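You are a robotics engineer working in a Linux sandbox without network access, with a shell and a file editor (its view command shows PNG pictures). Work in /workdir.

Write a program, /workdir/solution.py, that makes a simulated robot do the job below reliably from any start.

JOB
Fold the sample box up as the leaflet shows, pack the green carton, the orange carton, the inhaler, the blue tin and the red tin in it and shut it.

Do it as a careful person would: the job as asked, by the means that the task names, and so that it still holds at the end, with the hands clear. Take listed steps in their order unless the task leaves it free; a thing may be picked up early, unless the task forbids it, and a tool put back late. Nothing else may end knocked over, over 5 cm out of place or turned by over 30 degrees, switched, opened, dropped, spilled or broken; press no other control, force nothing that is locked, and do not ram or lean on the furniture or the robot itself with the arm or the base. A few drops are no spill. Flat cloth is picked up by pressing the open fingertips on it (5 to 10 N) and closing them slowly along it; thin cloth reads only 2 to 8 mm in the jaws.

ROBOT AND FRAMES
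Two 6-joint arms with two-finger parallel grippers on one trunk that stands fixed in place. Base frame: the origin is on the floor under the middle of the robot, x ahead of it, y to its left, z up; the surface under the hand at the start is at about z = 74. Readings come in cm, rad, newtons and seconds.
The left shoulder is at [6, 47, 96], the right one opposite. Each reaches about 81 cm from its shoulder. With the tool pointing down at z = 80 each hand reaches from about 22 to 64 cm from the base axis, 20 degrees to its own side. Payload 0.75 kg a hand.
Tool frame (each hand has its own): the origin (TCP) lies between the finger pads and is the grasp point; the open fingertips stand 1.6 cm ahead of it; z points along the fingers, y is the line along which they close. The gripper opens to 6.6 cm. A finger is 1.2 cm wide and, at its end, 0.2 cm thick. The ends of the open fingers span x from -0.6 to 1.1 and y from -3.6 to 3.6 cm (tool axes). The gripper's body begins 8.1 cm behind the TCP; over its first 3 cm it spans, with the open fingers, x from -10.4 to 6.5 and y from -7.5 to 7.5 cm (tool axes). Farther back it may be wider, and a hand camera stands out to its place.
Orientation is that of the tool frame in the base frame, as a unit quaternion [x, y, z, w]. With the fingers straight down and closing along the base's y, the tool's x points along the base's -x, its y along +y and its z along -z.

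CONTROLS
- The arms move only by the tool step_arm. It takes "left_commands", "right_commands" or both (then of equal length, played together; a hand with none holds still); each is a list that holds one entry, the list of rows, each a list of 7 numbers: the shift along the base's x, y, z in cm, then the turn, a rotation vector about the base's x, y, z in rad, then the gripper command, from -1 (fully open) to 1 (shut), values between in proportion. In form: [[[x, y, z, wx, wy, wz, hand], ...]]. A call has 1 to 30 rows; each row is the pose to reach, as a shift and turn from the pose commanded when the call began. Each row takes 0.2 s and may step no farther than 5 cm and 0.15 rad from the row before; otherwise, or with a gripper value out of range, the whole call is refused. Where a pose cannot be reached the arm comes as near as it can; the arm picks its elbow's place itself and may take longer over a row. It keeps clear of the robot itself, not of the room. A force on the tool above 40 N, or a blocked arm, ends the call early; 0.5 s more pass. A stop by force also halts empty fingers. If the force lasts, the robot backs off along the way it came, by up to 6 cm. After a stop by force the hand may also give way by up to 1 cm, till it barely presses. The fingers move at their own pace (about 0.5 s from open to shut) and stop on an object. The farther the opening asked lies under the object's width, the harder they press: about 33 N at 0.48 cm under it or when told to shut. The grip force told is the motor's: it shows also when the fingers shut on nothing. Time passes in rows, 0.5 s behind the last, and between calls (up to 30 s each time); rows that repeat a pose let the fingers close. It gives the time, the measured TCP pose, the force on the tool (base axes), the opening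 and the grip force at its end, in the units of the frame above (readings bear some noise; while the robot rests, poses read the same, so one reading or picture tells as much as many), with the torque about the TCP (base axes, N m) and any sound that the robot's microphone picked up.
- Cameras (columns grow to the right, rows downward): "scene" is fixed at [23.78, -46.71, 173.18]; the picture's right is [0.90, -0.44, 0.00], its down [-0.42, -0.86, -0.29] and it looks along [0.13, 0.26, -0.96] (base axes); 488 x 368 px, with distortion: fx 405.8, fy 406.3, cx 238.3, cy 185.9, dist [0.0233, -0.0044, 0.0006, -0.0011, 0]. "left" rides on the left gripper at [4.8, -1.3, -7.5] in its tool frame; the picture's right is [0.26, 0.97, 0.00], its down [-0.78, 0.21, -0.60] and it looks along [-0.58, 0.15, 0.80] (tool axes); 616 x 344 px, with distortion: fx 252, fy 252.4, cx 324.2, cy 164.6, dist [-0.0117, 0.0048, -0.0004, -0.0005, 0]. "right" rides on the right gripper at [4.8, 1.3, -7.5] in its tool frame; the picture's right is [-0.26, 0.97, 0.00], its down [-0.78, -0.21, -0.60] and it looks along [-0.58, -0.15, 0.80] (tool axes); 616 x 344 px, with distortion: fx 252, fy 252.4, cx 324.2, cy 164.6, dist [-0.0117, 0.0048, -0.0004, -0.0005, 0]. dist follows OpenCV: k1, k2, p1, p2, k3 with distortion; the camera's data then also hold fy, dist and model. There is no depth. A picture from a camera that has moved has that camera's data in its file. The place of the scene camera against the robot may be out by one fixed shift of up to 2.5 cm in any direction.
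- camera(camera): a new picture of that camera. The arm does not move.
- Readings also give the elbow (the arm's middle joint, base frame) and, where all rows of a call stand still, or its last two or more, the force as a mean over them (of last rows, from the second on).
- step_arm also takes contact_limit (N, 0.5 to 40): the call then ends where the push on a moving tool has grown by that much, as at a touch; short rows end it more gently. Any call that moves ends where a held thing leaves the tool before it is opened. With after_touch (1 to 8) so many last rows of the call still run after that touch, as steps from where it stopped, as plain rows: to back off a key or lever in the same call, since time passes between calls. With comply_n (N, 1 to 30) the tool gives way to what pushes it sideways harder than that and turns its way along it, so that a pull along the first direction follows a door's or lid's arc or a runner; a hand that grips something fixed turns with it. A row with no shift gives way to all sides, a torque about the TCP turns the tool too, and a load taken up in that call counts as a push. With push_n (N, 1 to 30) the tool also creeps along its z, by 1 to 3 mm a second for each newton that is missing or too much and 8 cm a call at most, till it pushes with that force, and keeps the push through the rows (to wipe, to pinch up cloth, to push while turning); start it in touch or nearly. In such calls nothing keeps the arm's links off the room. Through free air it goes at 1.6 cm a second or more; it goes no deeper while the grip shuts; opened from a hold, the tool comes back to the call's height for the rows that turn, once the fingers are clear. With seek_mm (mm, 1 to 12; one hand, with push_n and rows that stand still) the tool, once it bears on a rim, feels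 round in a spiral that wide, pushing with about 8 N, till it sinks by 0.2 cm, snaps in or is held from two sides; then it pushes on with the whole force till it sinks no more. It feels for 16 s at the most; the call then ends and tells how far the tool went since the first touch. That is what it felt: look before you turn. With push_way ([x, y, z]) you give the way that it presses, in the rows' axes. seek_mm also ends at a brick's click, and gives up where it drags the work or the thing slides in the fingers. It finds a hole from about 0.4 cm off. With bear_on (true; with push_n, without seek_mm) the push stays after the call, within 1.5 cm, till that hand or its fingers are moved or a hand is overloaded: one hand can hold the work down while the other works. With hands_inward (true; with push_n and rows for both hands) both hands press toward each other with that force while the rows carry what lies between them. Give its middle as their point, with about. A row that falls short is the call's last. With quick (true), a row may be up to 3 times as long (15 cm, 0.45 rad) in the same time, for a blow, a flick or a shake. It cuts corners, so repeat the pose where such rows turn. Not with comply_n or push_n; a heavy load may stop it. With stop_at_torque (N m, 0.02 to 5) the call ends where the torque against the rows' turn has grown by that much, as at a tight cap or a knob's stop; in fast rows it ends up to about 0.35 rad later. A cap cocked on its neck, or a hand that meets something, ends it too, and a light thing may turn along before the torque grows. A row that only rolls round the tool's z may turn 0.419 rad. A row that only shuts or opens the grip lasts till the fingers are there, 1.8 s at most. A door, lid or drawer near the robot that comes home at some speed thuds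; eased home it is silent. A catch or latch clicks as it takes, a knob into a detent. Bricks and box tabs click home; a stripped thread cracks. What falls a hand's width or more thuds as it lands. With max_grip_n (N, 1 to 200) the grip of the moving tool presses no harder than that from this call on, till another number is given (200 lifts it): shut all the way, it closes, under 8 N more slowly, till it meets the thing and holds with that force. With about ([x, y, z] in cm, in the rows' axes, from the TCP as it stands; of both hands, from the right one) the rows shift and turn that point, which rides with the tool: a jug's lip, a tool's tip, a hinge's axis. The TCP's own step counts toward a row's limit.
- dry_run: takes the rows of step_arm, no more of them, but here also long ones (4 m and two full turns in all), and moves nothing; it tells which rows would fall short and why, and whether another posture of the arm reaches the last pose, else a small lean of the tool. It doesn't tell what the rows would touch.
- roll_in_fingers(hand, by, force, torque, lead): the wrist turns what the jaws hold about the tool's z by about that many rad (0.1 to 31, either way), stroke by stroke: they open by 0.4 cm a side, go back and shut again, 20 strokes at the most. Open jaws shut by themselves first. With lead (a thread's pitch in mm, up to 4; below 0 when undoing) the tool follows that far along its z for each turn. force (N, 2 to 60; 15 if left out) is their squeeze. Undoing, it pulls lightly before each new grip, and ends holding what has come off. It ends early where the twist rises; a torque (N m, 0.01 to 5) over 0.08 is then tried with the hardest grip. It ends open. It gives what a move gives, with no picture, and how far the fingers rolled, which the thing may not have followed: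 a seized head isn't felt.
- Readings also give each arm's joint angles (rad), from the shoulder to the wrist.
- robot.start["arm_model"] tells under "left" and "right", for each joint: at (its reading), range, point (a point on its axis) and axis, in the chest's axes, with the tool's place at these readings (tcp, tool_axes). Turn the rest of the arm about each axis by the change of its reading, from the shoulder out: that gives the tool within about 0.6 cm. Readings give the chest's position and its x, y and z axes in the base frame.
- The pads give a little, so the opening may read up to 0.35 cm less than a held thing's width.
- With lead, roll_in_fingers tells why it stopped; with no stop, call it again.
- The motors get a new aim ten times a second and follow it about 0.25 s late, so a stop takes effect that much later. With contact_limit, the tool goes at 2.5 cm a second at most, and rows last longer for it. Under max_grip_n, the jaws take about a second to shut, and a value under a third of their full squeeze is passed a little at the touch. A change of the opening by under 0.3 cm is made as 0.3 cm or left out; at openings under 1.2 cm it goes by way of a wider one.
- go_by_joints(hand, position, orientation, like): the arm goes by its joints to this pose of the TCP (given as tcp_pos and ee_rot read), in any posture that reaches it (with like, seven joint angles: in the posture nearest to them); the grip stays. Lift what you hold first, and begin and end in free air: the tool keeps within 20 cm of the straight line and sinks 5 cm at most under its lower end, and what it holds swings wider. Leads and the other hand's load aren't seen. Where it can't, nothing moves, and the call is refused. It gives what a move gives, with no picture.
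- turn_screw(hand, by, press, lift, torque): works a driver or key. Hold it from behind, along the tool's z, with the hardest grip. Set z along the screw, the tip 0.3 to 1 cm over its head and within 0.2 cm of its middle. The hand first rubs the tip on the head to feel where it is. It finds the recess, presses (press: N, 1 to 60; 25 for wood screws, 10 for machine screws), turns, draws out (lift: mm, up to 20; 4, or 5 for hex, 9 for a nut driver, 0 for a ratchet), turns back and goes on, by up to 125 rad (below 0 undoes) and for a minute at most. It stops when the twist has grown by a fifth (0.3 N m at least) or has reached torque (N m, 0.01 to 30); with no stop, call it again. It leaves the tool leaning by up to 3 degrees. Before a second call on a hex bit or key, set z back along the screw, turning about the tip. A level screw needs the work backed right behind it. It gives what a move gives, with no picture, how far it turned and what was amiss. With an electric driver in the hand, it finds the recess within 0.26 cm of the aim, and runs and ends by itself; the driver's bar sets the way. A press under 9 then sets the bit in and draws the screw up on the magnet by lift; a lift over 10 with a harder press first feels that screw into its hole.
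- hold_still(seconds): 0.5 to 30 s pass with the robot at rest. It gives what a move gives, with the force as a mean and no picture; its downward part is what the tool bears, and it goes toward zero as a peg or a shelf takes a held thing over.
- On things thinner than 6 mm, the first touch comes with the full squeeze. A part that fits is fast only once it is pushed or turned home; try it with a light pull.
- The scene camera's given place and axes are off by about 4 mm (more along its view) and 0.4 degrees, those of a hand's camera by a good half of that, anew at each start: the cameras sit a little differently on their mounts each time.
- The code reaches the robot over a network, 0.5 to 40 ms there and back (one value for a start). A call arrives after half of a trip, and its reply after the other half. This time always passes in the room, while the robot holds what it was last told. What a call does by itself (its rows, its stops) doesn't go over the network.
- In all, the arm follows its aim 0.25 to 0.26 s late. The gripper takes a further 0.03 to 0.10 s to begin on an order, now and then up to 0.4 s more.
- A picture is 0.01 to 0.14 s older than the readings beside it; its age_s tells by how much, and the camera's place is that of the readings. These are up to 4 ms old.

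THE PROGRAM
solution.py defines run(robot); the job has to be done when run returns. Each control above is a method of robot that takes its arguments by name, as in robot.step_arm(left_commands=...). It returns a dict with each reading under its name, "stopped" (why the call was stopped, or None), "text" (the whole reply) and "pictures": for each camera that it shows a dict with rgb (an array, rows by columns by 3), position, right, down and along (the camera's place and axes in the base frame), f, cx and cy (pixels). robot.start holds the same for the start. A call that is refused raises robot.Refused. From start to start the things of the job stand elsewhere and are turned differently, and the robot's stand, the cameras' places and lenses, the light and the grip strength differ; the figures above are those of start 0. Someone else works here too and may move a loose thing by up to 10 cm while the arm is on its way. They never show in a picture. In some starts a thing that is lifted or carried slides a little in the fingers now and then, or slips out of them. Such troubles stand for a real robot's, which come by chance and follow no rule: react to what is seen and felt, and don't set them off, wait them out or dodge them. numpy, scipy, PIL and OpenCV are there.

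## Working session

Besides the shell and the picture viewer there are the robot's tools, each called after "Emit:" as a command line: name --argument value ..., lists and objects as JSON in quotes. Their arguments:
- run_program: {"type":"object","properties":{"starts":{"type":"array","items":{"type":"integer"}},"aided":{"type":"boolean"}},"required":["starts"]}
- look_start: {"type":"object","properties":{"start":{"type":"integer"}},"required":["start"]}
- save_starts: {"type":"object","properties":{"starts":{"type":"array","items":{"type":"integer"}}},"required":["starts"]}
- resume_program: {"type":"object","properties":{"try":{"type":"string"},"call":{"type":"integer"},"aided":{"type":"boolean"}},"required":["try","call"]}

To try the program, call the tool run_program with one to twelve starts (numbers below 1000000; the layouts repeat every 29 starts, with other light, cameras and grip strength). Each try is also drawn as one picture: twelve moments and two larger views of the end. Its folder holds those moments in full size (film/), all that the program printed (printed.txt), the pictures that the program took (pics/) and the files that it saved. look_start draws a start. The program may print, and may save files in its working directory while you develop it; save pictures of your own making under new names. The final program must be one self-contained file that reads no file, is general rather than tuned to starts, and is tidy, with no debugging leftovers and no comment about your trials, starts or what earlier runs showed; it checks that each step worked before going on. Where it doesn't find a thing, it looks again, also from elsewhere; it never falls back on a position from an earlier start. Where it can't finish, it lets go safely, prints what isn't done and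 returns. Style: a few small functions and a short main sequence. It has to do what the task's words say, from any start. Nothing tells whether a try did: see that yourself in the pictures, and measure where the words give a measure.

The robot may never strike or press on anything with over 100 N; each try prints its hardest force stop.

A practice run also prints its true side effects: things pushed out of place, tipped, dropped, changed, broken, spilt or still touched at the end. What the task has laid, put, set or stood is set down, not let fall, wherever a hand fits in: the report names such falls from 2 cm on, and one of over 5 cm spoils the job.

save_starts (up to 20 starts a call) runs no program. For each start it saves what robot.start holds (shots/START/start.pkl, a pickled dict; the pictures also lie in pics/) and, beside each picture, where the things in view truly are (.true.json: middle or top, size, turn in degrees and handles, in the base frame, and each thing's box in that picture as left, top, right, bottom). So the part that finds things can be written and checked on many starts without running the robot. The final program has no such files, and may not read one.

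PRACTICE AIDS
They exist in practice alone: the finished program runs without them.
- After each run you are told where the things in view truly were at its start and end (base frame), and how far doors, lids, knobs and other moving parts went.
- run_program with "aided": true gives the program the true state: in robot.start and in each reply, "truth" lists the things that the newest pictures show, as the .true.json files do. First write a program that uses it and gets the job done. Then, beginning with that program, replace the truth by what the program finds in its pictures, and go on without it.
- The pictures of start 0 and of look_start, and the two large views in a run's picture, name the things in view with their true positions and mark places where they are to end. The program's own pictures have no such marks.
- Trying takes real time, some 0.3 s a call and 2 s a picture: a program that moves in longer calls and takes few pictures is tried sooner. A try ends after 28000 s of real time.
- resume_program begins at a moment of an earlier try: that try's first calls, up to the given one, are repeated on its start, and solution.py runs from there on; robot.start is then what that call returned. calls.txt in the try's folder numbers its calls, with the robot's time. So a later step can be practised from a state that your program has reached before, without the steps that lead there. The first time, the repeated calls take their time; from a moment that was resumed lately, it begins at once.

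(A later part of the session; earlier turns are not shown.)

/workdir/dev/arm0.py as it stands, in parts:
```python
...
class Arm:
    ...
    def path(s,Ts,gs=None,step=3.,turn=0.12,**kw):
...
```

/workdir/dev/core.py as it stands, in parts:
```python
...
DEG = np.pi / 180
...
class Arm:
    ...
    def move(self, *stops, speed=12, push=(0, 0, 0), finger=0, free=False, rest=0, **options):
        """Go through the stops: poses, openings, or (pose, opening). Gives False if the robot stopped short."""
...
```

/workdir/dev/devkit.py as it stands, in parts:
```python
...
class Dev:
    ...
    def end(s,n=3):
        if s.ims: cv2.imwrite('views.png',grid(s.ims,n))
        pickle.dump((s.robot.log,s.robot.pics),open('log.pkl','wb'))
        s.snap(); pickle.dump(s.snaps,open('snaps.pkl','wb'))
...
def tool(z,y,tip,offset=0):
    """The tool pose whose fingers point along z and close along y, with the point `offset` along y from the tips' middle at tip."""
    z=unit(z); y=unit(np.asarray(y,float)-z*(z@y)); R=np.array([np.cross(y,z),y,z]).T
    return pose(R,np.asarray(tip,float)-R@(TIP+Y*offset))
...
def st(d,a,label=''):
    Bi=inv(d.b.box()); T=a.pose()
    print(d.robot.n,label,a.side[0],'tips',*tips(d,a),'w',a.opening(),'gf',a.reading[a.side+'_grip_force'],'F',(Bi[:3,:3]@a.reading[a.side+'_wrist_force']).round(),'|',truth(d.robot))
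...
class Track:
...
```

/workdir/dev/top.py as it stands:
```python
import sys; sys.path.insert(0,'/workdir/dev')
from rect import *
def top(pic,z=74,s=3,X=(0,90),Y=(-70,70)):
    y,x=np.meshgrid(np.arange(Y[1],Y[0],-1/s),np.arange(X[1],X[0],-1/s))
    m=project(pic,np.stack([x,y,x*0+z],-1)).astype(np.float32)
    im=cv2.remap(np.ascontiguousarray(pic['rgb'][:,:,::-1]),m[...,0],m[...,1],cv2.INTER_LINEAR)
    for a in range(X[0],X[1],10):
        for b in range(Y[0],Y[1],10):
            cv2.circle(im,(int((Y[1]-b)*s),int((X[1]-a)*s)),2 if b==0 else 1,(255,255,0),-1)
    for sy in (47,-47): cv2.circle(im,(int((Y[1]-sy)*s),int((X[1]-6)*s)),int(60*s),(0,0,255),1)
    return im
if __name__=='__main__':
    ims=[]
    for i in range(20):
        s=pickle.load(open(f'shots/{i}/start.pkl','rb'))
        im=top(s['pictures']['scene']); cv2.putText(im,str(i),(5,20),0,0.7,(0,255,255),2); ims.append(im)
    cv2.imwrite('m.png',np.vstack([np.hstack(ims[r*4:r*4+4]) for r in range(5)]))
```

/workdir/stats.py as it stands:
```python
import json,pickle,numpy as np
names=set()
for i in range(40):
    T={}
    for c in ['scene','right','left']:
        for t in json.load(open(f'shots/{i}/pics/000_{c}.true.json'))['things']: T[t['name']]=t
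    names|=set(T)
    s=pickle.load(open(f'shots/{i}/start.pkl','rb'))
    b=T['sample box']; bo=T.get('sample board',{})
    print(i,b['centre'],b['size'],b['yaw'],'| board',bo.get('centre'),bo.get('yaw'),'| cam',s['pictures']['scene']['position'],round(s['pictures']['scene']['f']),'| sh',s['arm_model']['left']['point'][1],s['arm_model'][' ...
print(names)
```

```bash
cd /workdir; python dev/top.py; python stats.py | head -60
```

```text
0 [42.4, -26.6, 74.1] [18.3, 14.3, 0.3] -174.0 | board [39.2, 11.4, 74.4] -164.0 | cam [ 23.78 -46.71 173.18] 406 | sh [6.0, 47.0, 0.0] [6.0, -47.0, 0.0] [0.0, 0.0, 95.98] [33.84, 10.01, 101.62] [36.48, -20.29, 104.57]
1 [32.9, -17.8, 74.1] [18.3, 14.3, 0.3] 158.0 | board [44.7, 22.5, 74.4] -150.0 | cam [-17.03   7.96 203.87] 503 | sh [6.0, 47.0, 0.0] [6.0, -47.0, 0.0] [0.01, 0.01, 96.01] [32.57, 26.19, 104.56] [34.85, -4.52, 97.66]
2 [36.0, -31.3, 74.1] [18.3, 14.3, 0.3] 177.0 | board [40.9, 5.6, 74.4] -159.0 | cam [ -2.99 -39.08 211.14] 503 | sh [6.0, 47.0, 0.0] [6.0, -47.0, 0.0] [0.01, -0.01, 95.99] [34.27, 8.16, 99.4] [30.93, -17.12, 107.12]
3 [34.4, -15.5, 74.1] [18.3, 14.3, 0.3] -159.0 | board None None | cam [ 20.94  16.61 171.77] 471 | sh [6.0, 47.0, 0.0] [6.0, -47.0, 0.0] [0.0, 0.02, 96.0] [39.59, 25.05, 105.52] [32.98, -12.54, 99.69]
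4 [32.2, -12.4, 74.1] [18.3, 14.3, 0.3] 150.0 | board [38.8, 23.4, 74.4] -41.0 | cam [ 20.27 -74.62 141.52] 391 | sh [6.0, 47.0, 0.0] [6.0, -47.0, 0.0] [-0.01, -0.01, 95.99] [33.49, 25.06, 105.51] [28.81, -2.2, 107.51]
5 [37.1, -15.0, 74.1] [18.3, 14.3, 0.3] -174.0 | board None None | cam [  3.78 -26.82 207.14] 503 | sh [6.0, 47.0, 0.0] [6.0, -47.0, 0.0] [-0.01, 0.01, 96.0] [42.35, 30.72, 105.42] [34.45, -7.49, 99.08]
6 [27.6, -22.7, 74.1] [18.3, 14.3, 0.3] 174.0 | board [48.2, 10.6, 74.4] -41.0 | cam [ 13.94 -41.94 173.79] 430 | sh [6.0, 47.0, 0.0] [6.0, -47.0, 0.0] [-0.01, 0.02, 95.98] [33.7, 10.43, 97.59] [31.64, -15.71, 102.57]
7 [27.1, -23.6, 74.1] [18.3, 14.3, 0.3] 156.0 | board [43.3, 13.7, 74.4] -123.0 | cam [ -6.62  -3.67 206.31] 503 | sh [6.0, 47.0, 0.0] [6.0, -47.0, 0.0] [-0.01, -0.01, 96.0] [27.06, 10.19, 106.65] [32.14, -14.62, 103.6]
8 [32.9, -15.7, 74.1] [18.3, 14.3, 0.3] 162.0 | board [44.3, 15.3, 74.4] -151.0 | cam [-13.76  -1.24 204.85] 503 | sh [6.0, 47.0, 0.0] [6.0, -47.0, 0.0] [0.01, 0.01, 96.0] [43.84, 30.88, 96.85] [34.44, -7.41, 97.79]
9 [29.8, -22.2, 74.1] [18.3, 14.3, 0.3] 166.0 | board [41.5, 14.8, 74.4] -169.0 | cam [  7.22 -12.2  175.19] 436 | sh [6.0, 47.0, 0.0] [6.0, -47.0, 0.0] [-0.02, 0.0, 96.0] [42.65, 21.82, 98.33] [37.78, -17.61, 98.85]
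10 [36.2, -8.1, 74.1] [18.3, 14.3, 0.3] -165.0 | board [46.0, 22.1, 74.4] -129.0 | cam [ 22.24  25.82 172.84] 327 | sh [6.0, 47.0, 0.0] [6.0, -47.0, 0.0] [-0.0, -0.0, 95.99] [39.36, 37.66, 102.01] [28.69, -2.2, 101.04]
11 [34.5, -22.2, 74.1] [18.3, 14.3, 0.3] 173.0 | board [38.6, 16.0, 74.4] 10.0 | cam [ -0.94 -19.92 207.88] 503 | sh [6.0, 47.0, 0.0] [6.0, -47.0, 0.0] [-0.0, 0.02, 96.0] [38.62, 15.63, 98.02] [39.58, -12.62, 97.04]
12 [33.2, -6.6, 74.1] [18.3, 14.3, 0.3] 165.0 | board None None | cam [ -34.96 -102.66  195.4 ] 503 | sh [6.0, 47.0, 0.0] [6.0, -47.0, 0.0] [0.0, -0.01, 96.01] [29.97, 32.56, 106.26] [34.93, -4.36, 98.15]
13 [32.0, -14.3, 74.1] [18.3, 14.3, 0.3] -158.0 | board [41.0, 24.1, 74.4] 128.0 | cam [  7.68  -7.83 179.23] 469 | sh [6.0, 47.0, 0.0] [6.0, -47.0, 0.0] [0.01, -0.0, 96.0] [45.86, 32.53, 101.96] [28.71, -2.89, 106.21]
14 [27.2, -24.1, 74.1] [18.3, 14.3, 0.3] 171.0 | board [44.8, 15.8, 74.4] -65.0 | cam [-36.43  38.79 182.15] 503 | sh [6.0, 47.0, 0.0] [6.0, -47.0, 0.0] [-0.02, 0.01, 96.0] [32.14, 14.58, 102.98] [34.27, -7.85, 99.88]
15 [29.1, -16.8, 74.1] [18.3, 14.3, 0.3] -149.0 | board None None | cam [  0.82 -21.12 169.78] 410 | sh [6.0, 47.0, 0.0] [6.0, -47.0, 0.0] [0.01, 0.01, 96.0] [35.97, 21.1, 102.52] [39.6, -12.81, 96.53]
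16 [34.5, -11.6, 74.1] [18.3, 14.3, 0.3] 169.0 | board [36.6, 18.4, 74.4] -86.0 | cam [  5.46   6.   168.44] 371 | sh [6.0, 47.0, 0.0] [6.0, -47.0, 0.0] [0.01, -0.0, 96.0] [35.75, 27.86, 98.71] [34.93, -4.17, 97.75]
17 [29.6, -17.9, 74.1] [18.3, 14.3, 0.3] 172.0 | board [48.0, 21.4, 74.4] 22.0 | cam [-14.73   9.91 203.91] 503 | sh [6.0, 47.0, 0.0] [6.0, -47.0, 0.0] [0.0, -0.01, 96.0] [35.95, 21.23, 104.13] [33.61, -10.62, 100.92]
18 [38.0, -9.3, 74.1] [18.3, 14.3, 0.3] 150.0 | board [36.7, 27.9, 74.4] -134.0 | cam [ 15.39  -7.87 176.94] 389 | sh [6.0, 47.0, 0.0] [6.0, -47.0, 0.0] [-0.01, 0.01, 96.0] [40.21, 38.34, 100.22] [35.18, -2.6, 102.57]
19 [38.9, -23.6, 74.1] [18.3, 14.3, 0.3] -160.0 | board [48.8, 10.7, 74.4] -3.0 | cam [ 29.32  13.98 172.91] 438 | sh [6.0, 47.0, 0.0] [6.0, -47.0, 0.0] [0.0, 0.0, 95.99] [32.8, 13.08, 104.25] [31.74, -15.51, 103.57]
20 [29.4, -17.5, 74.1] [18.3, 14.3, 0.3] 153.0 | board [45.4, 10.5, 74.4] 87.0 | cam [ 16.96 -32.35 173.37] 369 | sh [6.0, 47.0, 0.0] [6.0, -47.0, 0.0] [0.01, 0.02, 96.0] [38.69, 15.54, 98.32] [33.02, -12.38, 99.75]
21 [36.7, -21.5, 74.1] [18.3, 14.3, 0.3] 178.0 | board None None | cam [ 17.81 -32.57 173.43] 348 | sh [6.0, 47.0, 0.0] [6.0, -47.0, 0.0] [-0.01, 0.0, 95.97] [35.92, 21.36, 105.07] [32.88, -12.61, 99.97]
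22 [43.7, -17.2, 74.1] [18.3, 14.3, 0.3] 178.0 | board [43.5, 23.7, 74.4] -46.0 | cam [-34.71 -73.13 162.19] 503 | sh [6.0, 47.0, 0.0] [6.0, -47.0, 0.0] [0.01, -0.02, 96.0] [35.08, 22.55, 97.99] [34.16, -8.64, 97.62]
23 [45.9, -25.8, 74.1] [18.3, 14.3, 0.3] 169.0 | board None None | cam [ 26.79 -15.09 176.1 ] 503 | sh [6.0, 47.0, 0.0] [6.0, -47.0, 0.0] [-0.0, -0.0, 95.99] [28.01, 7.02, 106.9] [37.17, -18.79, 98.71]
24 [39.3, -24.9, 74.1] [18.3, 14.3, 0.3] 171.0 | board None None | cam [ -2.44  -2.36 227.57] 441 | sh [6.0, 47.0, 0.0] [6.0, -47.0, 0.0] [0.0, 0.01, 96.0] [32.49, 71.88, 106.02] [32.07, -14.76, 104.92]
25 [38.7, -10.5, 74.1] [18.3, 14.3, 0.3] -158.0 | board [54.4, 16.5, 74.4] -91.0 | cam [ 21.8   19.05 169.59] 380 | sh [6.0, 47.0, 0.0] [6.0, -47.0, 0.0] [-0.02, 0.02, 96.02] [46.76, 31.52, 99.44] [33.73, -10.24, 103.35]
26 [43.6, -22.3, 74.1] [18.3, 14.3, 0.3] -169.0 | board [47.3, 10.8, 74.4] -7.0 | cam [ 25.67 -19.56 175.15] 473 | sh [6.0, 47.0, 0.0] [6.0, -47.0, 0.0] [0.0, 0.01, 95.99] [38.06, 17.19, 98.79] [36.67, -19.88, 103.79]
27 [35.2, -19.9, 74.1] [18.3, 14.3, 0.3] 170.0 | board None None | cam [ 15.24 -26.17 170.7 ] 394 | sh [6.0, 47.0, 0.0] [6.0, -47.0, 0.0] [-0.0, 0.0, 95.99] [31.07, 16.87, 106.56] [33.23, -11.75, 103.17]
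28 [29.8, -12.0, 74.1] [18.3, 14.3, 0.3] -155.0 | board [43.3, 25.8, 74.4] 138.0 | cam [-14.39 -23.87 206.21] 503 | sh [6.0, 47.0, 0.0] [6.0, -47.0, 0.0] [0.0, 0.0, 95.98] [35.12, 33.0, 101.99] [28.69, -1.34, 94.49]
29 [42.4, -26.6, 74.1] [18.3, 14.3, 0.3] -174.0 | board None None | cam [ 21.15 -19.13 178.01] 431 | sh [6.0, 47.0, 0.0] [6.0, -47.0, 0.0] [-0.0, -0.01, 95.99] [27.65, 8.4, 107.19] [36.77, -19.65, 99.19]
30 [32.9, -17.9, 74.1] [18.3, 14.3, 0.3] 158.0 | board [44.7, 22.5, 74.4] -150.0 | cam [ -5.11 -17.03 208.65] 503 | sh [6.0, 47.0, 0.0] [6.0, -47.0, 0.0] [0.01, -0.01, 96.0] [31.89, 27.02, 107.52] [34.98, -4.09, 102.7]
31 [36.0, -31.3, 74.1] [18.3, 14.3, 0.3] 177.0 | board [40.9, 5.6, 74.4] -159.0 | cam [ 11.6  -38.53 178.7 ] 406 | sh [6.0, 47.0, 0.0] [6.0, -47.0, 0.0] [0.01, 0.01, 96.01] [33.94, 9.64, 102.26] [46.4, -37.67, 102.24]
32 [34.4, -15.5, 74.1] [18.3, 14.3, 0.3] -159.0 | board [50.0, 18.0, 74.4] 87.0 | cam [ 26.69   5.87 175.42] 440 | sh [6.0, 47.0, 0.0] [6.0, -47.0, 0.0] [-0.01, 0.02, 96.01] [37.6, 18.06, 98.99] [34.21, -8.46, 99.82]
33 [32.2, -12.4, 74.1] [18.3, 14.3, 0.3] 150.0 | board None None | cam [7.0000e-02 1.0550e+01 1.7351e+02] 447 | sh [6.0, 47.0, 0.0] [6.0, -47.0, 0.0] [0.01, 0.0, 96.0] [45.57, 38.59, 100.42] [34.48, -7.21, 97.2]
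34 [37.1, -15.0, 74.1] [18.3, 14.3, 0.3] -174.0 | board [43.6, 19.4, 74.4] -61.0 | cam [  1.15 -24.47 205.84] 503 | sh [6.0, 47.0, 0.0] [6.0, -47.0, 0.0] [-0.02, 0.0, 96.0] [35.94, 26.71, 102.26] [28.39, -4.93, 105.8]
35 [27.6, -22.7, 74.1] [18.3, 14.3, 0.3] 174.0 | board None None | cam [-18.37 -18.07 204.31] 503 | sh [6.0, 47.0, 0.0] [6.0, -47.0, 0.0] [0.01, -0.01, 96.0] [32.35, 14.16, 104.31] [38.81, -21.68, 98.59]
36 [27.1, -23.6, 74.1] [18.3, 14.3, 0.3] 156.0 | board [43.3, 13.7, 74.4] -123.0 | cam [  5.53   2.17 172.2 ] 384 | sh [6.0, 47.0, 0.0] [6.0, -47.0, 0.0] [-0.02, -0.01, 96.01] [38.16, 16.81, 98.44] [32.66, -13.38, 99.14]
37 [32.9, -15.7, 74.1] [18.3, 14.3, 0.3] 162.0 | board [44.3, 15.3, 74.4] -151.0 | cam [ 11.78 -37.58 170.05] 410 | sh [6.0, 47.0, 0.0] [6.0, -47.0, 0.0] [-0.02, 0.01, 96.0] [31.32, 16.4, 106.34] [33.03, -12.38, 104.61]
38 [29.8, -22.2, 74.1] [18.3, 14.3, 0.3] 166.0 | board [41.5, 14.8, 74.4] -169.0 | cam [ 15.68 -36.65 173.73] 372 | sh [6.0, 47.0, 0.0] [6.0, -47.0, 0.0] [0.02, -0.01, 96.01] [32.65, 13.45, 105.01] [33.89, -9.69, 100.95]
39 [36.2, -8.1, 74.1] [18.3, 14.3, 0.3] -165.0 | board None None | cam [ 13.1   22.59 207.68] 475 | sh [6.0, 47.0, 0.0] [6.0, -47.0, 0.0] [-0.01, 0.0, 96.02] [42.02, 31.72, 101.78] [34.63, -6.0, 97.97]
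{'sample box wall top', 'sample box', 'inhaler', 'sample board', 'sample box inner wall', 'sample box back wall', 'sample box right side', 'sample box lid', 'sample box left front ear', 'sample box leaflet', 'sample box left side', 'green carton', 'blue tin', 'sample box inside', 'sample box left back ear', 'red tin', 'sample box left lid wing', 'sample box front wall', 'orange carton', 'sample box right back ear', 'sample box right front ear'}
```

View /workdir/start0/pics/000_scene.png

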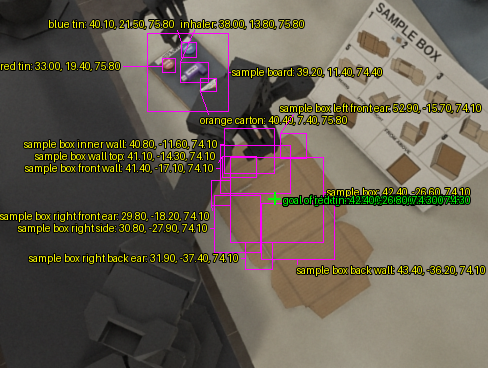

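View /workdir/m.png

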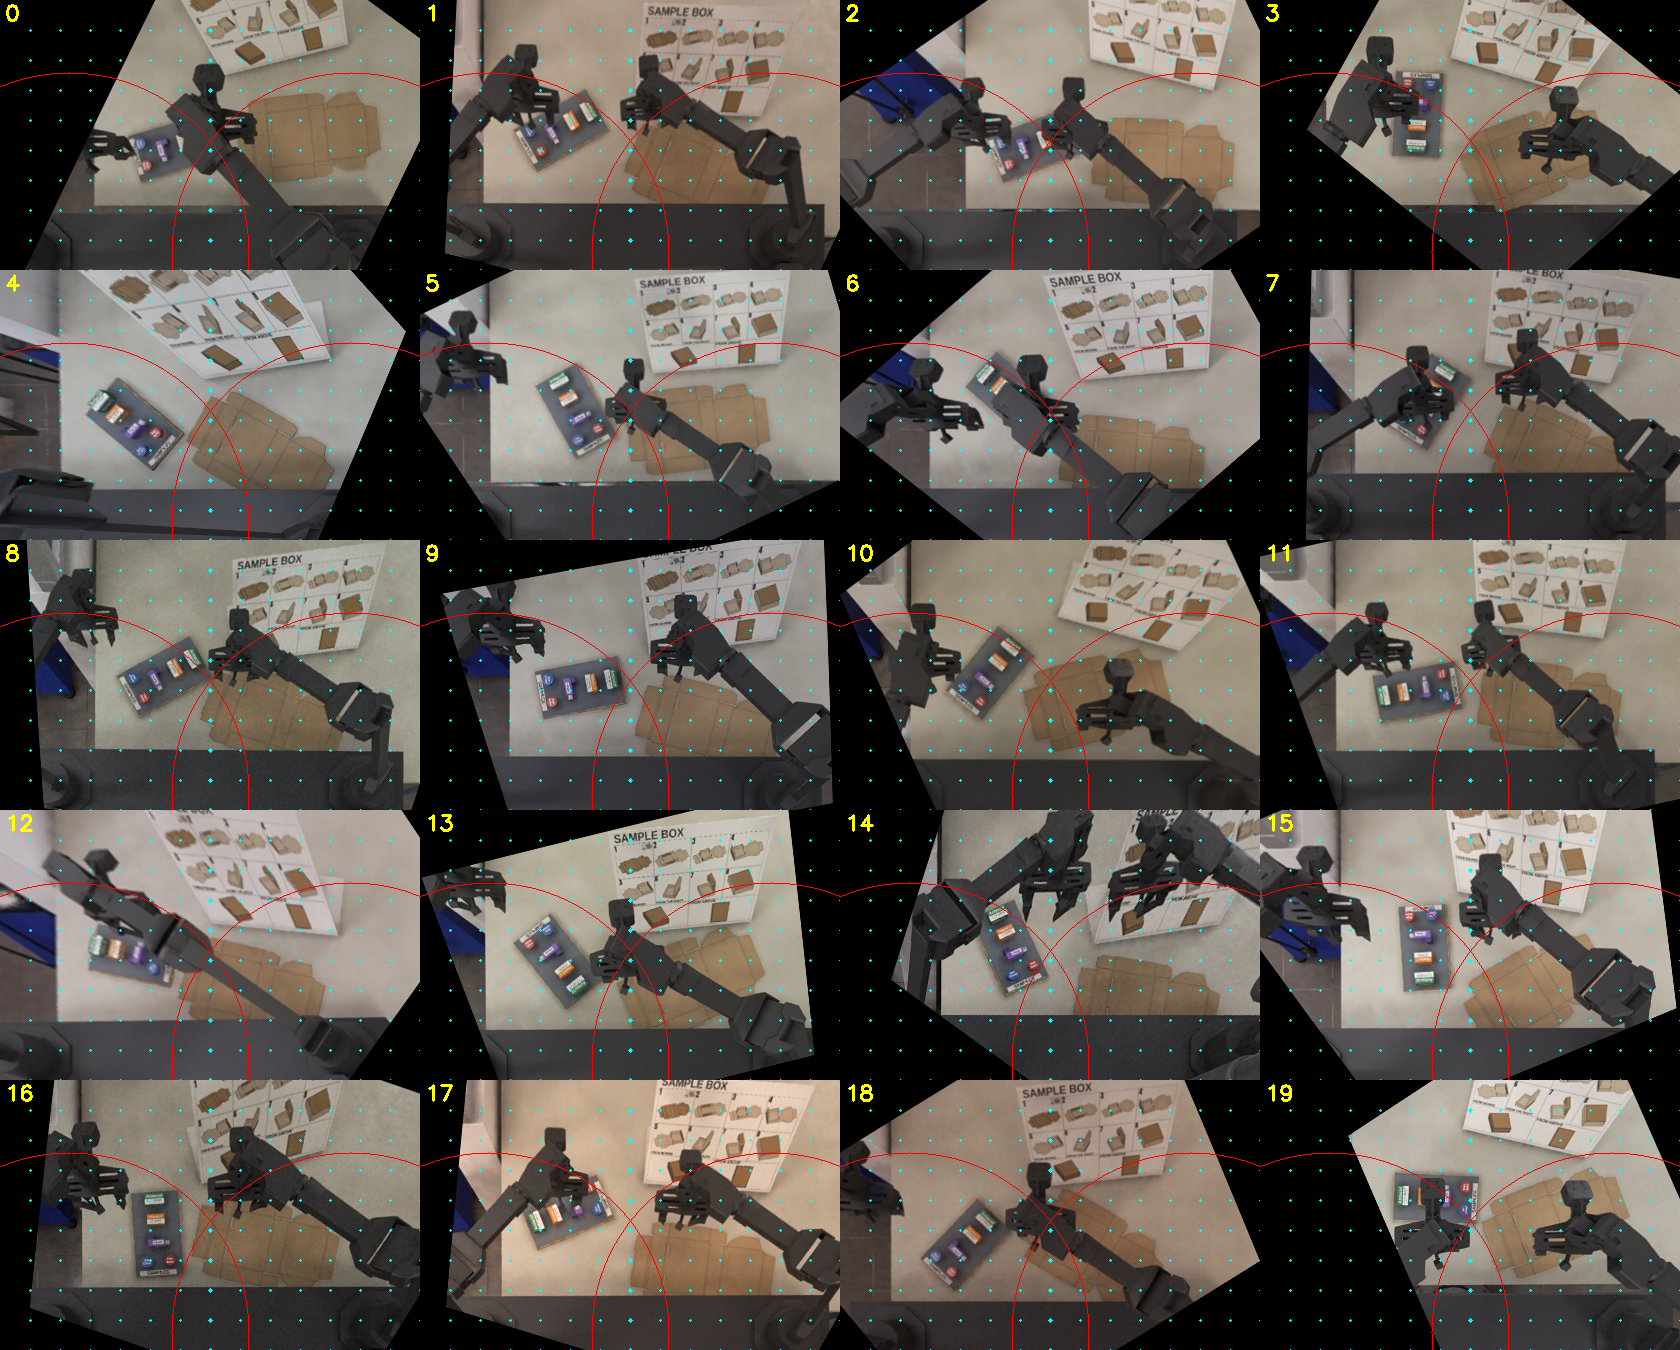

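```bash
cd /workdir; cut -c1-200 runs/033_start5/printed.txt | tail -42
```

```text
resumed at 35
39 touch My 0.20 phi -2.6 r tips [14.7  -0.04  0.01] [ 8.12 -0.05  0.31] w 6.59 gf 0.0 F [-5. -3.  7.] | box [37.1, -15.0, 74.1] 6 tilt 0 | 
40 push My 1.39 phi -2.1 r tips [14.8   0.04  0.06] [ 8.21 -0.02  0.3 ] w 6.6 gf 0.2 F [ 6.  3. 34.] | box [37.1, -15.0, 74.1] 6 tilt 0 | 
41 shut My 1.12 phi -2.6 r tips [14.18  0.01 -0.  ] [ 8.16 -0.05  0.27] w 6.03 gf 16.1 F [-7. -3. 33.] | box [37.2, -15.0, 74.1] 6 tilt 0 | 
42 5 My 1.07 phi 5.4 r tips [14.19  0.06  0.9 ] [8.23 0.01 0.34] w 5.99 gf 14.4 F [10.  5. 28.] | box [37.2, -15.0, 74.1] 6 tilt 0 | FS=9.9
43 20 My 0.56 phi 20.3 r tips [13.63 -0.02  2.33] [ 8.18 -0.05  0.31] w 5.82 gf 13.9 F [16.  9. 22.] | box [37.1, -15.0, 74.1] 6 tilt 0 | FS=29.0
  ! 44 stopped in row 4 (right hand): the force on the tool passed its limit at 40 N (the readings are from after the stop); the commanded pose is now the measured one []
44 38 My -0.11 phi 28.7 r tips [13.65 -0.03  3.25] [ 8.81 -0.03  0.6 ] w 5.51 gf 0.1 F [-4. -6.  2.] | box [36.4, -15.2, 74.1] 6 tilt 0 | FS=12.8
46 open r tips [14.3   0.46  3.92] [8.05 0.44 2.75] w 6.36 gf 0.0 F [-8. -6.  3.] | box [36.4, -15.2, 74.1] 6 tilt 0 | FS=12.8
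49 touch My 0.26 phi -1.9 r tips [14.99  0.25  0.47] [8.63 0.28 0.68] w 6.36 gf 0.0 F [1. 1. 3.] | box [36.4, -15.2, 74.1] 6 tilt 0 | FS=12.8
50 push My 1.09 phi -1.8 r tips [14.88  0.02  0.1 ] [8.48 0.06 0.3 ] w 6.4 gf 1.1 F [ 6.  5. 26.] | box [36.4, -15.2, 74.1] 6 tilt 0 | FS=12.8
51 shut My 0.98 phi -2.2 r tips [13.97  0.06  0.02] [8.48 0.07 0.23] w 5.5 gf 12.6 F [ 2.  1. 29.] | box [36.5, -15.2, 74.1] 6 tilt 0 | FS=13.6
52 5 My 0.74 phi 5.4 r tips [13.89  0.07  0.79] [8.5  0.09 0.28] w 5.42 gf 15.0 F [11.  7. 23.] | box [36.5, -15.2, 74.1] 6 tilt 0 | FS=22.9
53 20 My 0.27 phi 20.0 r tips [13.74  0.03  1.9 ] [9.55 0.06 0.37] w 4.46 gf 15.8 F [ 9.  6. 17.] | box [35.5, -15.5, 74.1] 5 tilt 0 | front=0.3 FS=35.7
54 38 My 0.22 phi 38.1 r tips [12.99  0.11  3.24] [9.5  0.13 0.51] w 4.43 gf 15.2 F [12.  7. 18.] | box [35.2, -15.6, 74.1] 5 tilt 0 | front=0.3 FS=53.7
56 open r tips [15.68  0.46  3.55] [9.22 0.48 2.34] w 6.57 gf 0.1 F [-8. -5.  2.] | box [34.6, -15.8, 74.1] 5 tilt 0 | FS=23.8
59 touch My 0.28 phi -1.9 r tips [14.89  0.12  0.22] [8.32 0.15 0.44] w 6.57 gf 0.1 F [2. 1. 3.] | box [34.6, -15.8, 74.1] 5 tilt 0 | FS=23.8
60 push My 0.67 phi -1.9 r tips [14.91  0.04  0.12] [8.34 0.07 0.33] w 6.58 gf 0.0 F [-5. -4. 26.] | box [34.6, -15.8, 74.1] 5 tilt 0 | FS=23.8
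61 shut My 1.03 phi -2.5 r tips [13.54  0.05 -0.01] [8.26 0.02 0.22] w 5.29 gf 15.3 F [-2.  0. 32.] | box [34.8, -15.7, 74.1] 6 tilt 0 | FS=24.1
62 5 My 0.81 phi 5.2 r tips [13.41  0.04  0.75] [8.31 0.02 0.29] w 5.12 gf 15.3 F [ 7.  4. 27.] | box [34.8, -15.7, 74.1] 6 tilt 0 | FS=35.8
63 20 My 0.32 phi 19.4 r tips [10.65  0.01  1.11] [8.37 0.02 0.31] w 2.42 gf 0.1 F [ 3.  2. 24.] | box [34.8, -15.7, 74.1] 6 tilt 0 | FS=88.4
64 38 My -0.03 phi 37.0 r tips [9.23 0.12 0.67] [9.05 0.12 0.54] w 0.22 gf 14.6 F [ 9.  5. 15.] | box [33.9, -16.1, 74.1] 5 tilt 0 | front=0.3 FS=126.9
65 back r tips [9.4  0.04 0.54] [9.18 0.04 0.52] w 0.22 gf 14.7 F [-4. -3. 13.] | box [33.8, -16.2, 74.1] 5 tilt 0 | front=0.3 FS=95.3
67 open r tips [13.44  0.11  1.45] [6.84 0.15 1.46] w 6.6 gf 0.1 F [4. 1. 0.] | box [32.9, -16.5, 74.1] 6 tilt 0 | FS=65.0
70 down r tips [11.93 -0.11  2.05] [5.66 0.02 0.36] w 6.5 gf 0.1 F [ 3.  1. 23.] | box [32.0, -16.7, 74.1] 7 tilt 0 | FS=66.4
71 115 r tips [ 9.05 -0.08  2.74] [5.71 0.04 0.42] w 4.07 gf 0.0 F [ 0.  1. 26.] | box [32.0, -16.7, 74.1] 7 tilt 0 | FS=110.7 NS=0.3
72 145 r tips [7.89 0.01 1.9 ] [5.68 0.06 0.39] w 2.67 gf 0.0 F [ 2. -0. 23.] | box [32.0, -16.7, 74.1] 7 tilt 0 | FS=134.3 FFE=-0.3 FBE=-0.3 NS=0.3
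76 open r tips [13.11  0.04  2.75] [6.73 0.15 1.06] w 6.6 gf 0.0 F [-0. -0. -6.] | box [31.8, -16.8, 74.1] 7 tilt 0 | FS=69.9 FFE=-0.3 FBE=-0.3
79 down r tips [11.46  0.02  2.06] [5.19 0.03 0.36] w 6.5 gf 0.0 F [ 1. -1. 24.] | box [31.4, -16.9, 74.1] 7 tilt 0 | FS=71.9 FFE=-0.3 FBE=-0.3 NS=0.3
80 115 r tips [8.59 0.03 2.76] [5.21 0.08 0.41] w 4.12 gf 0.0 F [ 4.  2. 24.] | box [31.4, -16.9, 74.1] 7 tilt 0 | FS=114.3 FFE=-0.3 FBE=-0.3 NS=0.3
81 145 r tips [7.52 0.06 1.97] [5.19 0.05 0.38] w 2.82 gf 0.1 F [ 1. -1. 24.] | box [31.4, -16.9, 74.1] 7 tilt 0 | FS=137.3 FFE=-4.8 FBE=-4.8 NS=0.3
82 160 r tips [7.49 0.06 1.57] [5.28 0.04 0.49] w 2.46 gf 8.7 F [ 2.  0. 24.] | box [31.4, -16.9, 74.1] 7 tilt 0 | FS=146.0 FFE=-20.2 FBE=-20.4 NS=0.3
86 open r tips [12.68  0.01  2.98] [6.33 0.08 1.28] w 6.57 gf 0.1 F [-0.  0. -6.] | box [31.2, -17.0, 74.1] 7 tilt 0 | front=0.3 FS=79.7 FFE=-4.0 FBE=-4.0
89 down r tips [10.87  0.07  2.06] [4.65 0.05 0.39] w 6.45 gf 0.0 F [ 4.  3. 28.] | box [31.2, -17.0, 74.1] 7 tilt 0 | front=0.3 FS=80.1 FFE=-4.0 FBE=-4.0 NS=0.3
90 115 r tips [8.2  0.14 2.89] [4.63 0.14 0.41] w 4.34 gf 0.1 F [ 1.  1. 27.] | box [31.3, -17.0, 74.1] 7 tilt 0 | front=0.5 FS=118.6 FFE=-4.0 FBE=-4.0 NS=0.3
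91 145 r tips [7.11 0.04 2.07] [4.72 0.04 0.43] w 2.9 gf 0.7 F [ 2.  1. 25.] | box [31.3, -17.0, 74.1] 7 tilt 0 | front=0.5 FS=142.9 FFE=-17.5 FBE=-17.5 NS=0.3
92 175 r tips [6.85 0.06 1.61] [4.98 0.06 1.3 ] w 1.9 gf 3.1 F [-8. -9. 37.] | box [31.3, -17.0, 74.1] 7 tilt 0 | front=0.5 FS=150.4 FFE=-33.0 FBE=-33.4 NS=0.3
96 open r tips [12.33  0.43  2.89] [5.98 0.42 1.18] w 6.58 gf 0.0 F [ 0.  1. -5.] | box [30.8, -17.3, 74.1] 7 tilt 0 | front=0.4 FS=86.7 FFE=-14.9 FBE=-15.2
```

```bash
cd /workdir; cat > solution.py <<'EOF'
import sys; sys.path.insert(0,'/workdir/dev')
from devkit import *
def run(robot):
    d=Dev(robot,'033_start5'); R,L=d.R,d.L; tr=Track(d); B=tr()
    P=-22*Z; G=R.goal; w=R.width
    for n in (2,4,10):
        t0=time.time()
        for i in range(n): d.robot.hold_still(seconds=30)
        st(d,R,'held %d real %.0f'%(n*30,time.time()-t0))
        R.move(6.6,push=P,rest=2); st(d,R,'open')
        d.robot.hold_still(seconds=30); st(d,R,'30s later')
        R.move(w,push=P,rest=2); st(d,R,'shut')
    d.end()
EOF
```

```text
(no output)
```

Emit:
resume_program --try "033_start5" --call 71 --aided true

```text
start 5: the program ran to its end; ended at 713 s after 25 calls; force stops 2, the hardest at 40 N; side effects: ws box is still touched; ws box left side is still touched; picture: runs/034_start5/film.png
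truly, at the start (base frame, cm): sample box middle [37.1, -15.0, 74.1], turned -174.0 degrees; green carton middle [53.1, 24.6, 75.8], turned -61.0 degrees; sample box inside top [37.1, -15.2, 74.3], turned -174.0 degrees; orange carton middle [47.3, 21.4, 75.8], turned -61.0 degrees; inhaler middle [41.5, 17.7, 75.8], turned -61.0 degrees; blue tin middle [33.6, 18.1, 75.8], turned -61.0 degrees; red tin middle [37.1, 11.6, 75.8], turned -61.0 degrees; sample box front wall middle [36.0, -5.5, 74.1], turned to -0.0 degrees (shut 90.0, open 0.0); sample box wall top middle [35.7, -2.7, 74.1], turned to -0.0 degrees (shut 90.0, open 0.0); sample box inner wall middle [35.4, 0.0, 74.1], turned to 0.0 degrees (shut 90.0, open 0.0); sample box right front ear middle [24.5, -6.6, 74.1], turned to -0.0 degrees (shut 90.0, open 0.0); sample box right side middle [25.5, -16.3, 74.1], turned to 0.0 degrees (shut 90.0, open 0.0); sample box left front ear middle [47.5, -4.1, 74.1], turned to -0.0 degrees (shut 90.0, open 0.0); sample box left side middle [48.6, -13.8, 74.1], turned to 0.0 degrees (shut 90.0, open 0.0); sample box back wall middle [38.2, -24.6, 74.1], turned to -0.0 degrees (shut 90.0, open 0.0); sample box right back ear middle [26.6, -25.8, 74.1], turned to 0.0 degrees (shut 90.0, open 0.0)
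truly, at the end (base frame, cm): sample box middle [30.2, -17.2, 74.1], turned -172.0 degrees; green carton middle [53.1, 24.6, 75.8], turned -61.0 degrees; orange carton middle [47.3, 21.4, 75.8], turned -61.0 degrees; inhaler middle [41.5, 17.7, 75.8], turned -61.0 degrees; blue tin middle [33.6, 18.1, 75.8], turned -61.0 degrees; red tin middle [37.1, 11.6, 75.8], turned -61.0 degrees; sample box left side middle [39.5, -15.9, 76.6], turned to 83.6 degrees (shut 90.0, open 0.0); sample box left back ear middle [40.7, -25.4, 76.6], turned to 0.1 degrees (shut 90.0, open 0.0); sample box left front ear middle [38.2, -6.3, 76.6], turned to 0.0 degrees (shut 90.0, open 0.0); sample board middle [43.6, 19.4, 74.4], turned -61.0 degrees; sample box front wall middle [28.9, -7.6, 74.2], turned to 1.0 degrees (shut 90.0, open 0.0); sample box back wall middle [31.4, -26.7, 74.2], turned to 0.4 degrees (shut 90.0, open 0.0); sample box wall top middle [28.5, -4.9, 74.2], turned to -0.1 degrees (shut 90.0, open 0.0); sample box inner wall middle [28.2, -2.2, 74.3], turned to -0.1 degrees (shut 90.0, open 0.0); sample box left lid wing middle [43.1, -34.7, 74.2], turned to 0.0 degrees (shut 90.0, open 0.0); sample box right side middle [18.6, -18.7, 74.2], turned to 0.2 degrees (shut 90.0, open 0.0)
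truly, parts that move: sample box front wall turns from 90 (shut) to 0 (open) degrees: -0 at the start, -0 to 1 on the way, 1 at the end; sample box wall top turns from 90 (shut) to 0 (open) degrees: -0 at the start, -0.1 to -0 on the way, -0.1 at the end; sample box inner wall turns from 90 (shut) to 0 (open) degrees: 0 at the start, -0.1 to 0 on the way, -0.1 at the end; sample box right front ear turns from 90 (shut) to 0 (open) degrees: -0 at the start, -0 to -0 on the way, -0 at the end; sample box right side turns from 90 (shut) to 0 (open) degrees: 0 at the start, 0 to 0.3 on the way, 0.2 at the end; sample box left front ear turns from 90 (shut) to 0 (open) degrees: -0 at the start, -0 to -0 on the way, 0 at the end; sample box left side turns from 90 (shut) to 0 (open) degrees: 0 at the start, 0 to 126.9 on the way, 83.6 at the end; sample box back wall turns from 90 (shut) to 0 (open) degrees: -0 at the start, -0 to 0.8 on the way, 0.4 at the end
resumed at 71
73 held 60 real 82 r tips [ 9.05 -0.08  2.74] [5.71 0.04 0.42] w 4.07 gf 0.0 F [ 0.  1. 26.] | box [32.0, -16.7, 74.1] 7 tilt 0 | FS=111.1 NS=0.3
74 open r tips [10.67 -0.06  4.11] [5.67 0.09 0.45] w 6.2 gf 0.0 F [ 5. -0. 30.] | box [32.0, -16.7, 74.1] 7 tilt 0 | FS=83.9 NS=0.3
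75 30s later r tips [10.67 -0.06  4.11] [5.67 0.09 0.45] w 6.2 gf 0.0 F [ 5. -0. 30.] | box [31.9, -16.7, 74.1] 7 tilt 0 | FS=83.9 NS=0.3
76 shut r tips [ 9.11 -0.03  2.79] [5.75 0.04 0.44] w 4.1 gf 0.0 F [ 3.  2. 25.] | box [32.0, -16.7, 74.1] 7 tilt 0 | front=0.3 FS=109.1 NS=0.3
80 held 120 real 153 r tips [ 9.11 -0.03  2.79] [5.75 0.04 0.44] w 4.1 gf 0.0 F [ 3.  2. 25.] | box [31.9, -16.7, 74.1] 7 tilt 0 | front=0.3 FS=109.4
81 open r tips [10.65 -0.11  4.04] [5.67 0.   0.41] w 6.16 gf 0.1 F [ 6.  0. 31.] | box [31.9, -16.8, 74.1] 7 tilt 0 | front=0.3 FS=82.9
82 30s later r tips [10.65 -0.11  4.04] [5.67 0.   0.41] w 6.16 gf 0.1 F [ 6.  0. 31.] | box [31.8, -16.8, 74.1] 7 tilt 0 | FS=82.9
83 shut r tips [ 9.15 -0.12  2.8 ] [ 5.84 -0.06  0.46] w 4.06 gf 0.1 F [ 2.  0. 24.] | box [31.7, -16.8, 74.1] 7 tilt 0 | front=0.9 back=0.8 FS=105.5
93 held 300 real 473 r tips [ 9.15 -0.12  2.8 ] [ 5.84 -0.06  0.46] w 4.06 gf 0.1 F [ 2.  0. 24.] | box [31.5, -16.8, 74.1] 7 tilt 0 | front=0.6 back=0.6 FS=105.9
94 open r tips [10.64 -0.18  4.04] [ 5.65 -0.06  0.41] w 6.17 gf 0.1 F [ 5.  1. 31.] | box [31.5, -16.8, 74.1] 7 tilt 0 | front=0.6 back=0.6 FS=77.9
95 30s later r tips [10.64 -0.18  4.04] [ 5.65 -0.06  0.41] w 6.17 gf 0.1 F [ 5.  1. 31.] | box [31.4, -16.8, 74.1] 7 tilt 0 | front=0.6 back=0.6 FS=77.7
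  ! 96 stopped in row 1 (right hand): the force on the tool passed its limit at 40 N (the readings are from after the stop); the commanded pose is now the measured one []
96 shut r tips [ 9.43 -0.3   2.86] [ 5.96 -0.25  0.4 ] w 4.25 gf 0.0 F [-1. -0.  4.] | box [30.2, -17.2, 74.1] 8 tilt 0 | front=1.0 back=0.4 FS=83.6
```

```bash
cd /workdir; cat > solution.py <<'EOF'
import sys; sys.path.insert(0,'/workdir/dev')
from devkit import *
def run(robot):
    d=Dev(robot,'033_start5'); R,L=d.R,d.L; tr=Track(d); B=tr()
    def S(phi,w,z=0.3,u=8.3):
        y=np.array([np.cos(phi*DEG),0,np.sin(phi*DEG)])
        return B@tool((y[2],0,-y[0]),-y,(u,0,z),w/2)
    t0=time.time()
    for i in range(4): d.robot.hold_still(seconds=30)
    st(d,R,'held real %.0f'%(time.time()-t0)); t0=time.time()
    R.move((S(15,6.6,0.3,u=5.7),6.6),push=-10*Z); R.move(S(5,6.6,1.5,u=7)); st(d,R,'open')
    print(time.time()-t0, d.robot.last['t'])
    d.robot.hold_still(seconds=10); st(d,R,'later')
    d.end()
EOF
```

```text
(no output)
```

Emit:
resume_program --try "033_start5" --call 71 --aided true

```text
start 5: the program ran to its end; ended at 248 s after 7 calls; force stops 0; side effects: none; picture: runs/035_start5/film.png
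truly, at the start (base frame, cm): sample box middle [37.1, -15.0, 74.1], turned -174.0 degrees; green carton middle [53.1, 24.6, 75.8], turned -61.0 degrees; sample box inside top [37.1, -15.2, 74.3], turned -174.0 degrees; orange carton middle [47.3, 21.4, 75.8], turned -61.0 degrees; inhaler middle [41.5, 17.7, 75.8], turned -61.0 degrees; blue tin middle [33.6, 18.1, 75.8], turned -61.0 degrees; red tin middle [37.1, 11.6, 75.8], turned -61.0 degrees; sample box front wall middle [36.0, -5.5, 74.1], turned to -0.0 degrees (shut 90.0, open 0.0); sample box wall top middle [35.7, -2.7, 74.1], turned to -0.0 degrees (shut 90.0, open 0.0); sample box inner wall middle [35.4, 0.0, 74.1], turned to 0.0 degrees (shut 90.0, open 0.0); sample box right front ear middle [24.5, -6.6, 74.1], turned to -0.0 degrees (shut 90.0, open 0.0); sample box right side middle [25.5, -16.3, 74.1], turned to 0.0 degrees (shut 90.0, open 0.0); sample box left front ear middle [47.5, -4.1, 74.1], turned to -0.0 degrees (shut 90.0, open 0.0); sample box left side middle [48.6, -13.8, 74.1], turned to 0.0 degrees (shut 90.0, open 0.0); sample box back wall middle [38.2, -24.6, 74.1], turned to -0.0 degrees (shut 90.0, open 0.0); sample box right back ear middle [26.6, -25.8, 74.1], turned to 0.0 degrees (shut 90.0, open 0.0)
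truly, at the end (base frame, cm): sample box middle [32.0, -16.7, 74.1], turned -173.0 degrees; green carton middle [53.1, 24.6, 75.8], turned -61.0 degrees; sample box inside top [32.0, -16.9, 74.3], turned -173.0 degrees; orange carton middle [47.3, 21.4, 75.8], turned -61.0 degrees; inhaler middle [41.5, 17.7, 75.8], turned -61.0 degrees; blue tin middle [33.6, 18.1, 75.8], turned -61.0 degrees; red tin middle [37.1, 11.6, 75.8], turned -61.0 degrees; sample box left side middle [42.1, -15.5, 76.4], turned to 65.0 degrees (shut 90.0, open 0.0); sample box left front ear middle [41.0, -5.8, 76.4], turned to 0.0 degrees (shut 90.0, open 0.0); sample box left back ear middle [43.2, -25.0, 76.4], turned to 0.1 degrees (shut 90.0, open 0.0); sample board middle [43.6, 19.4, 74.4], turned -61.0 degrees; sample box front wall middle [30.9, -7.1, 74.2], turned to 0.2 degrees (shut 90.0, open 0.0); sample box back wall middle [33.1, -26.3, 74.2], turned to 0.0 degrees (shut 90.0, open 0.0); sample box wall top middle [30.6, -4.4, 74.2], turned to -0.1 degrees (shut 90.0, open 0.0); sample box inner wall middle [30.2, -1.7, 74.2], turned to -0.0 degrees (shut 90.0, open 0.0); sample box left lid wing middle [44.7, -34.4, 74.2], turned to 0.0 degrees (shut 90.0, open 0.0)
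truly, parts that move: sample box front wall turns from 90 (shut) to 0 (open) degrees: -0 at the start, -0 to 0.2 on the way, 0.2 at the end; sample box wall top turns from 90 (shut) to 0 (open) degrees: -0 at the start, -0.1 to -0 on the way, -0.1 at the end; sample box inner wall turns from 90 (shut) to 0 (open) degrees: 0 at the start, 0 to 0 on the way, -0 at the end; sample box right front ear turns from 90 (shut) to 0 (open) degrees: -0 at the start, -0 to -0 on the way, -0 at the end; sample box right side turns from 90 (shut) to 0 (open) degrees: 0 at the start, 0 to 0.3 on the way, 0.3 at the end; sample box left front ear turns from 90 (shut) to 0 (open) degrees: -0 at the start, -0 to -0 on the way, 0 at the end; sample box left side turns from 90 (shut) to 0 (open) degrees: 0 at the start, 0 to 111.2 on the way, 65 at the end; sample box back wall turns from 90 (shut) to 0 (open) degrees: -0 at the start, -0 to 0.1 on the way, 0 at the end
resumed at 71
75 held real 206 r tips [ 9.05 -0.08  2.74] [5.71 0.04 0.42] w 4.07 gf 0.0 F [ 0.  1. 26.] | box [32.0, -16.7, 74.1] 7 tilt 0 | FS=111.2 NS=0.3
77 open r tips [13.57  0.12  2.13] [7.   0.09 1.56] w 6.59 gf 0.1 F [-8. -4.  3.] | box [32.0, -16.7, 74.1] 7 tilt 0 | FS=65.0
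6.030173063278198 237.1
78 later r tips [13.57  0.12  2.13] [7.   0.09 1.56] w 6.59 gf 0.1 F [-8. -4.  3.] | box [32.0, -16.7, 74.1] 7 tilt 0 | FS=65.0
```

```bash
cd /workdir; cat > solution.py <<'EOF'
import time
def run(robot):
    t0=time.time(); robot.hold_still(seconds=25); print('wall', t0%10000, time.time()%10000)
EOF
```

```text
(no output)
```

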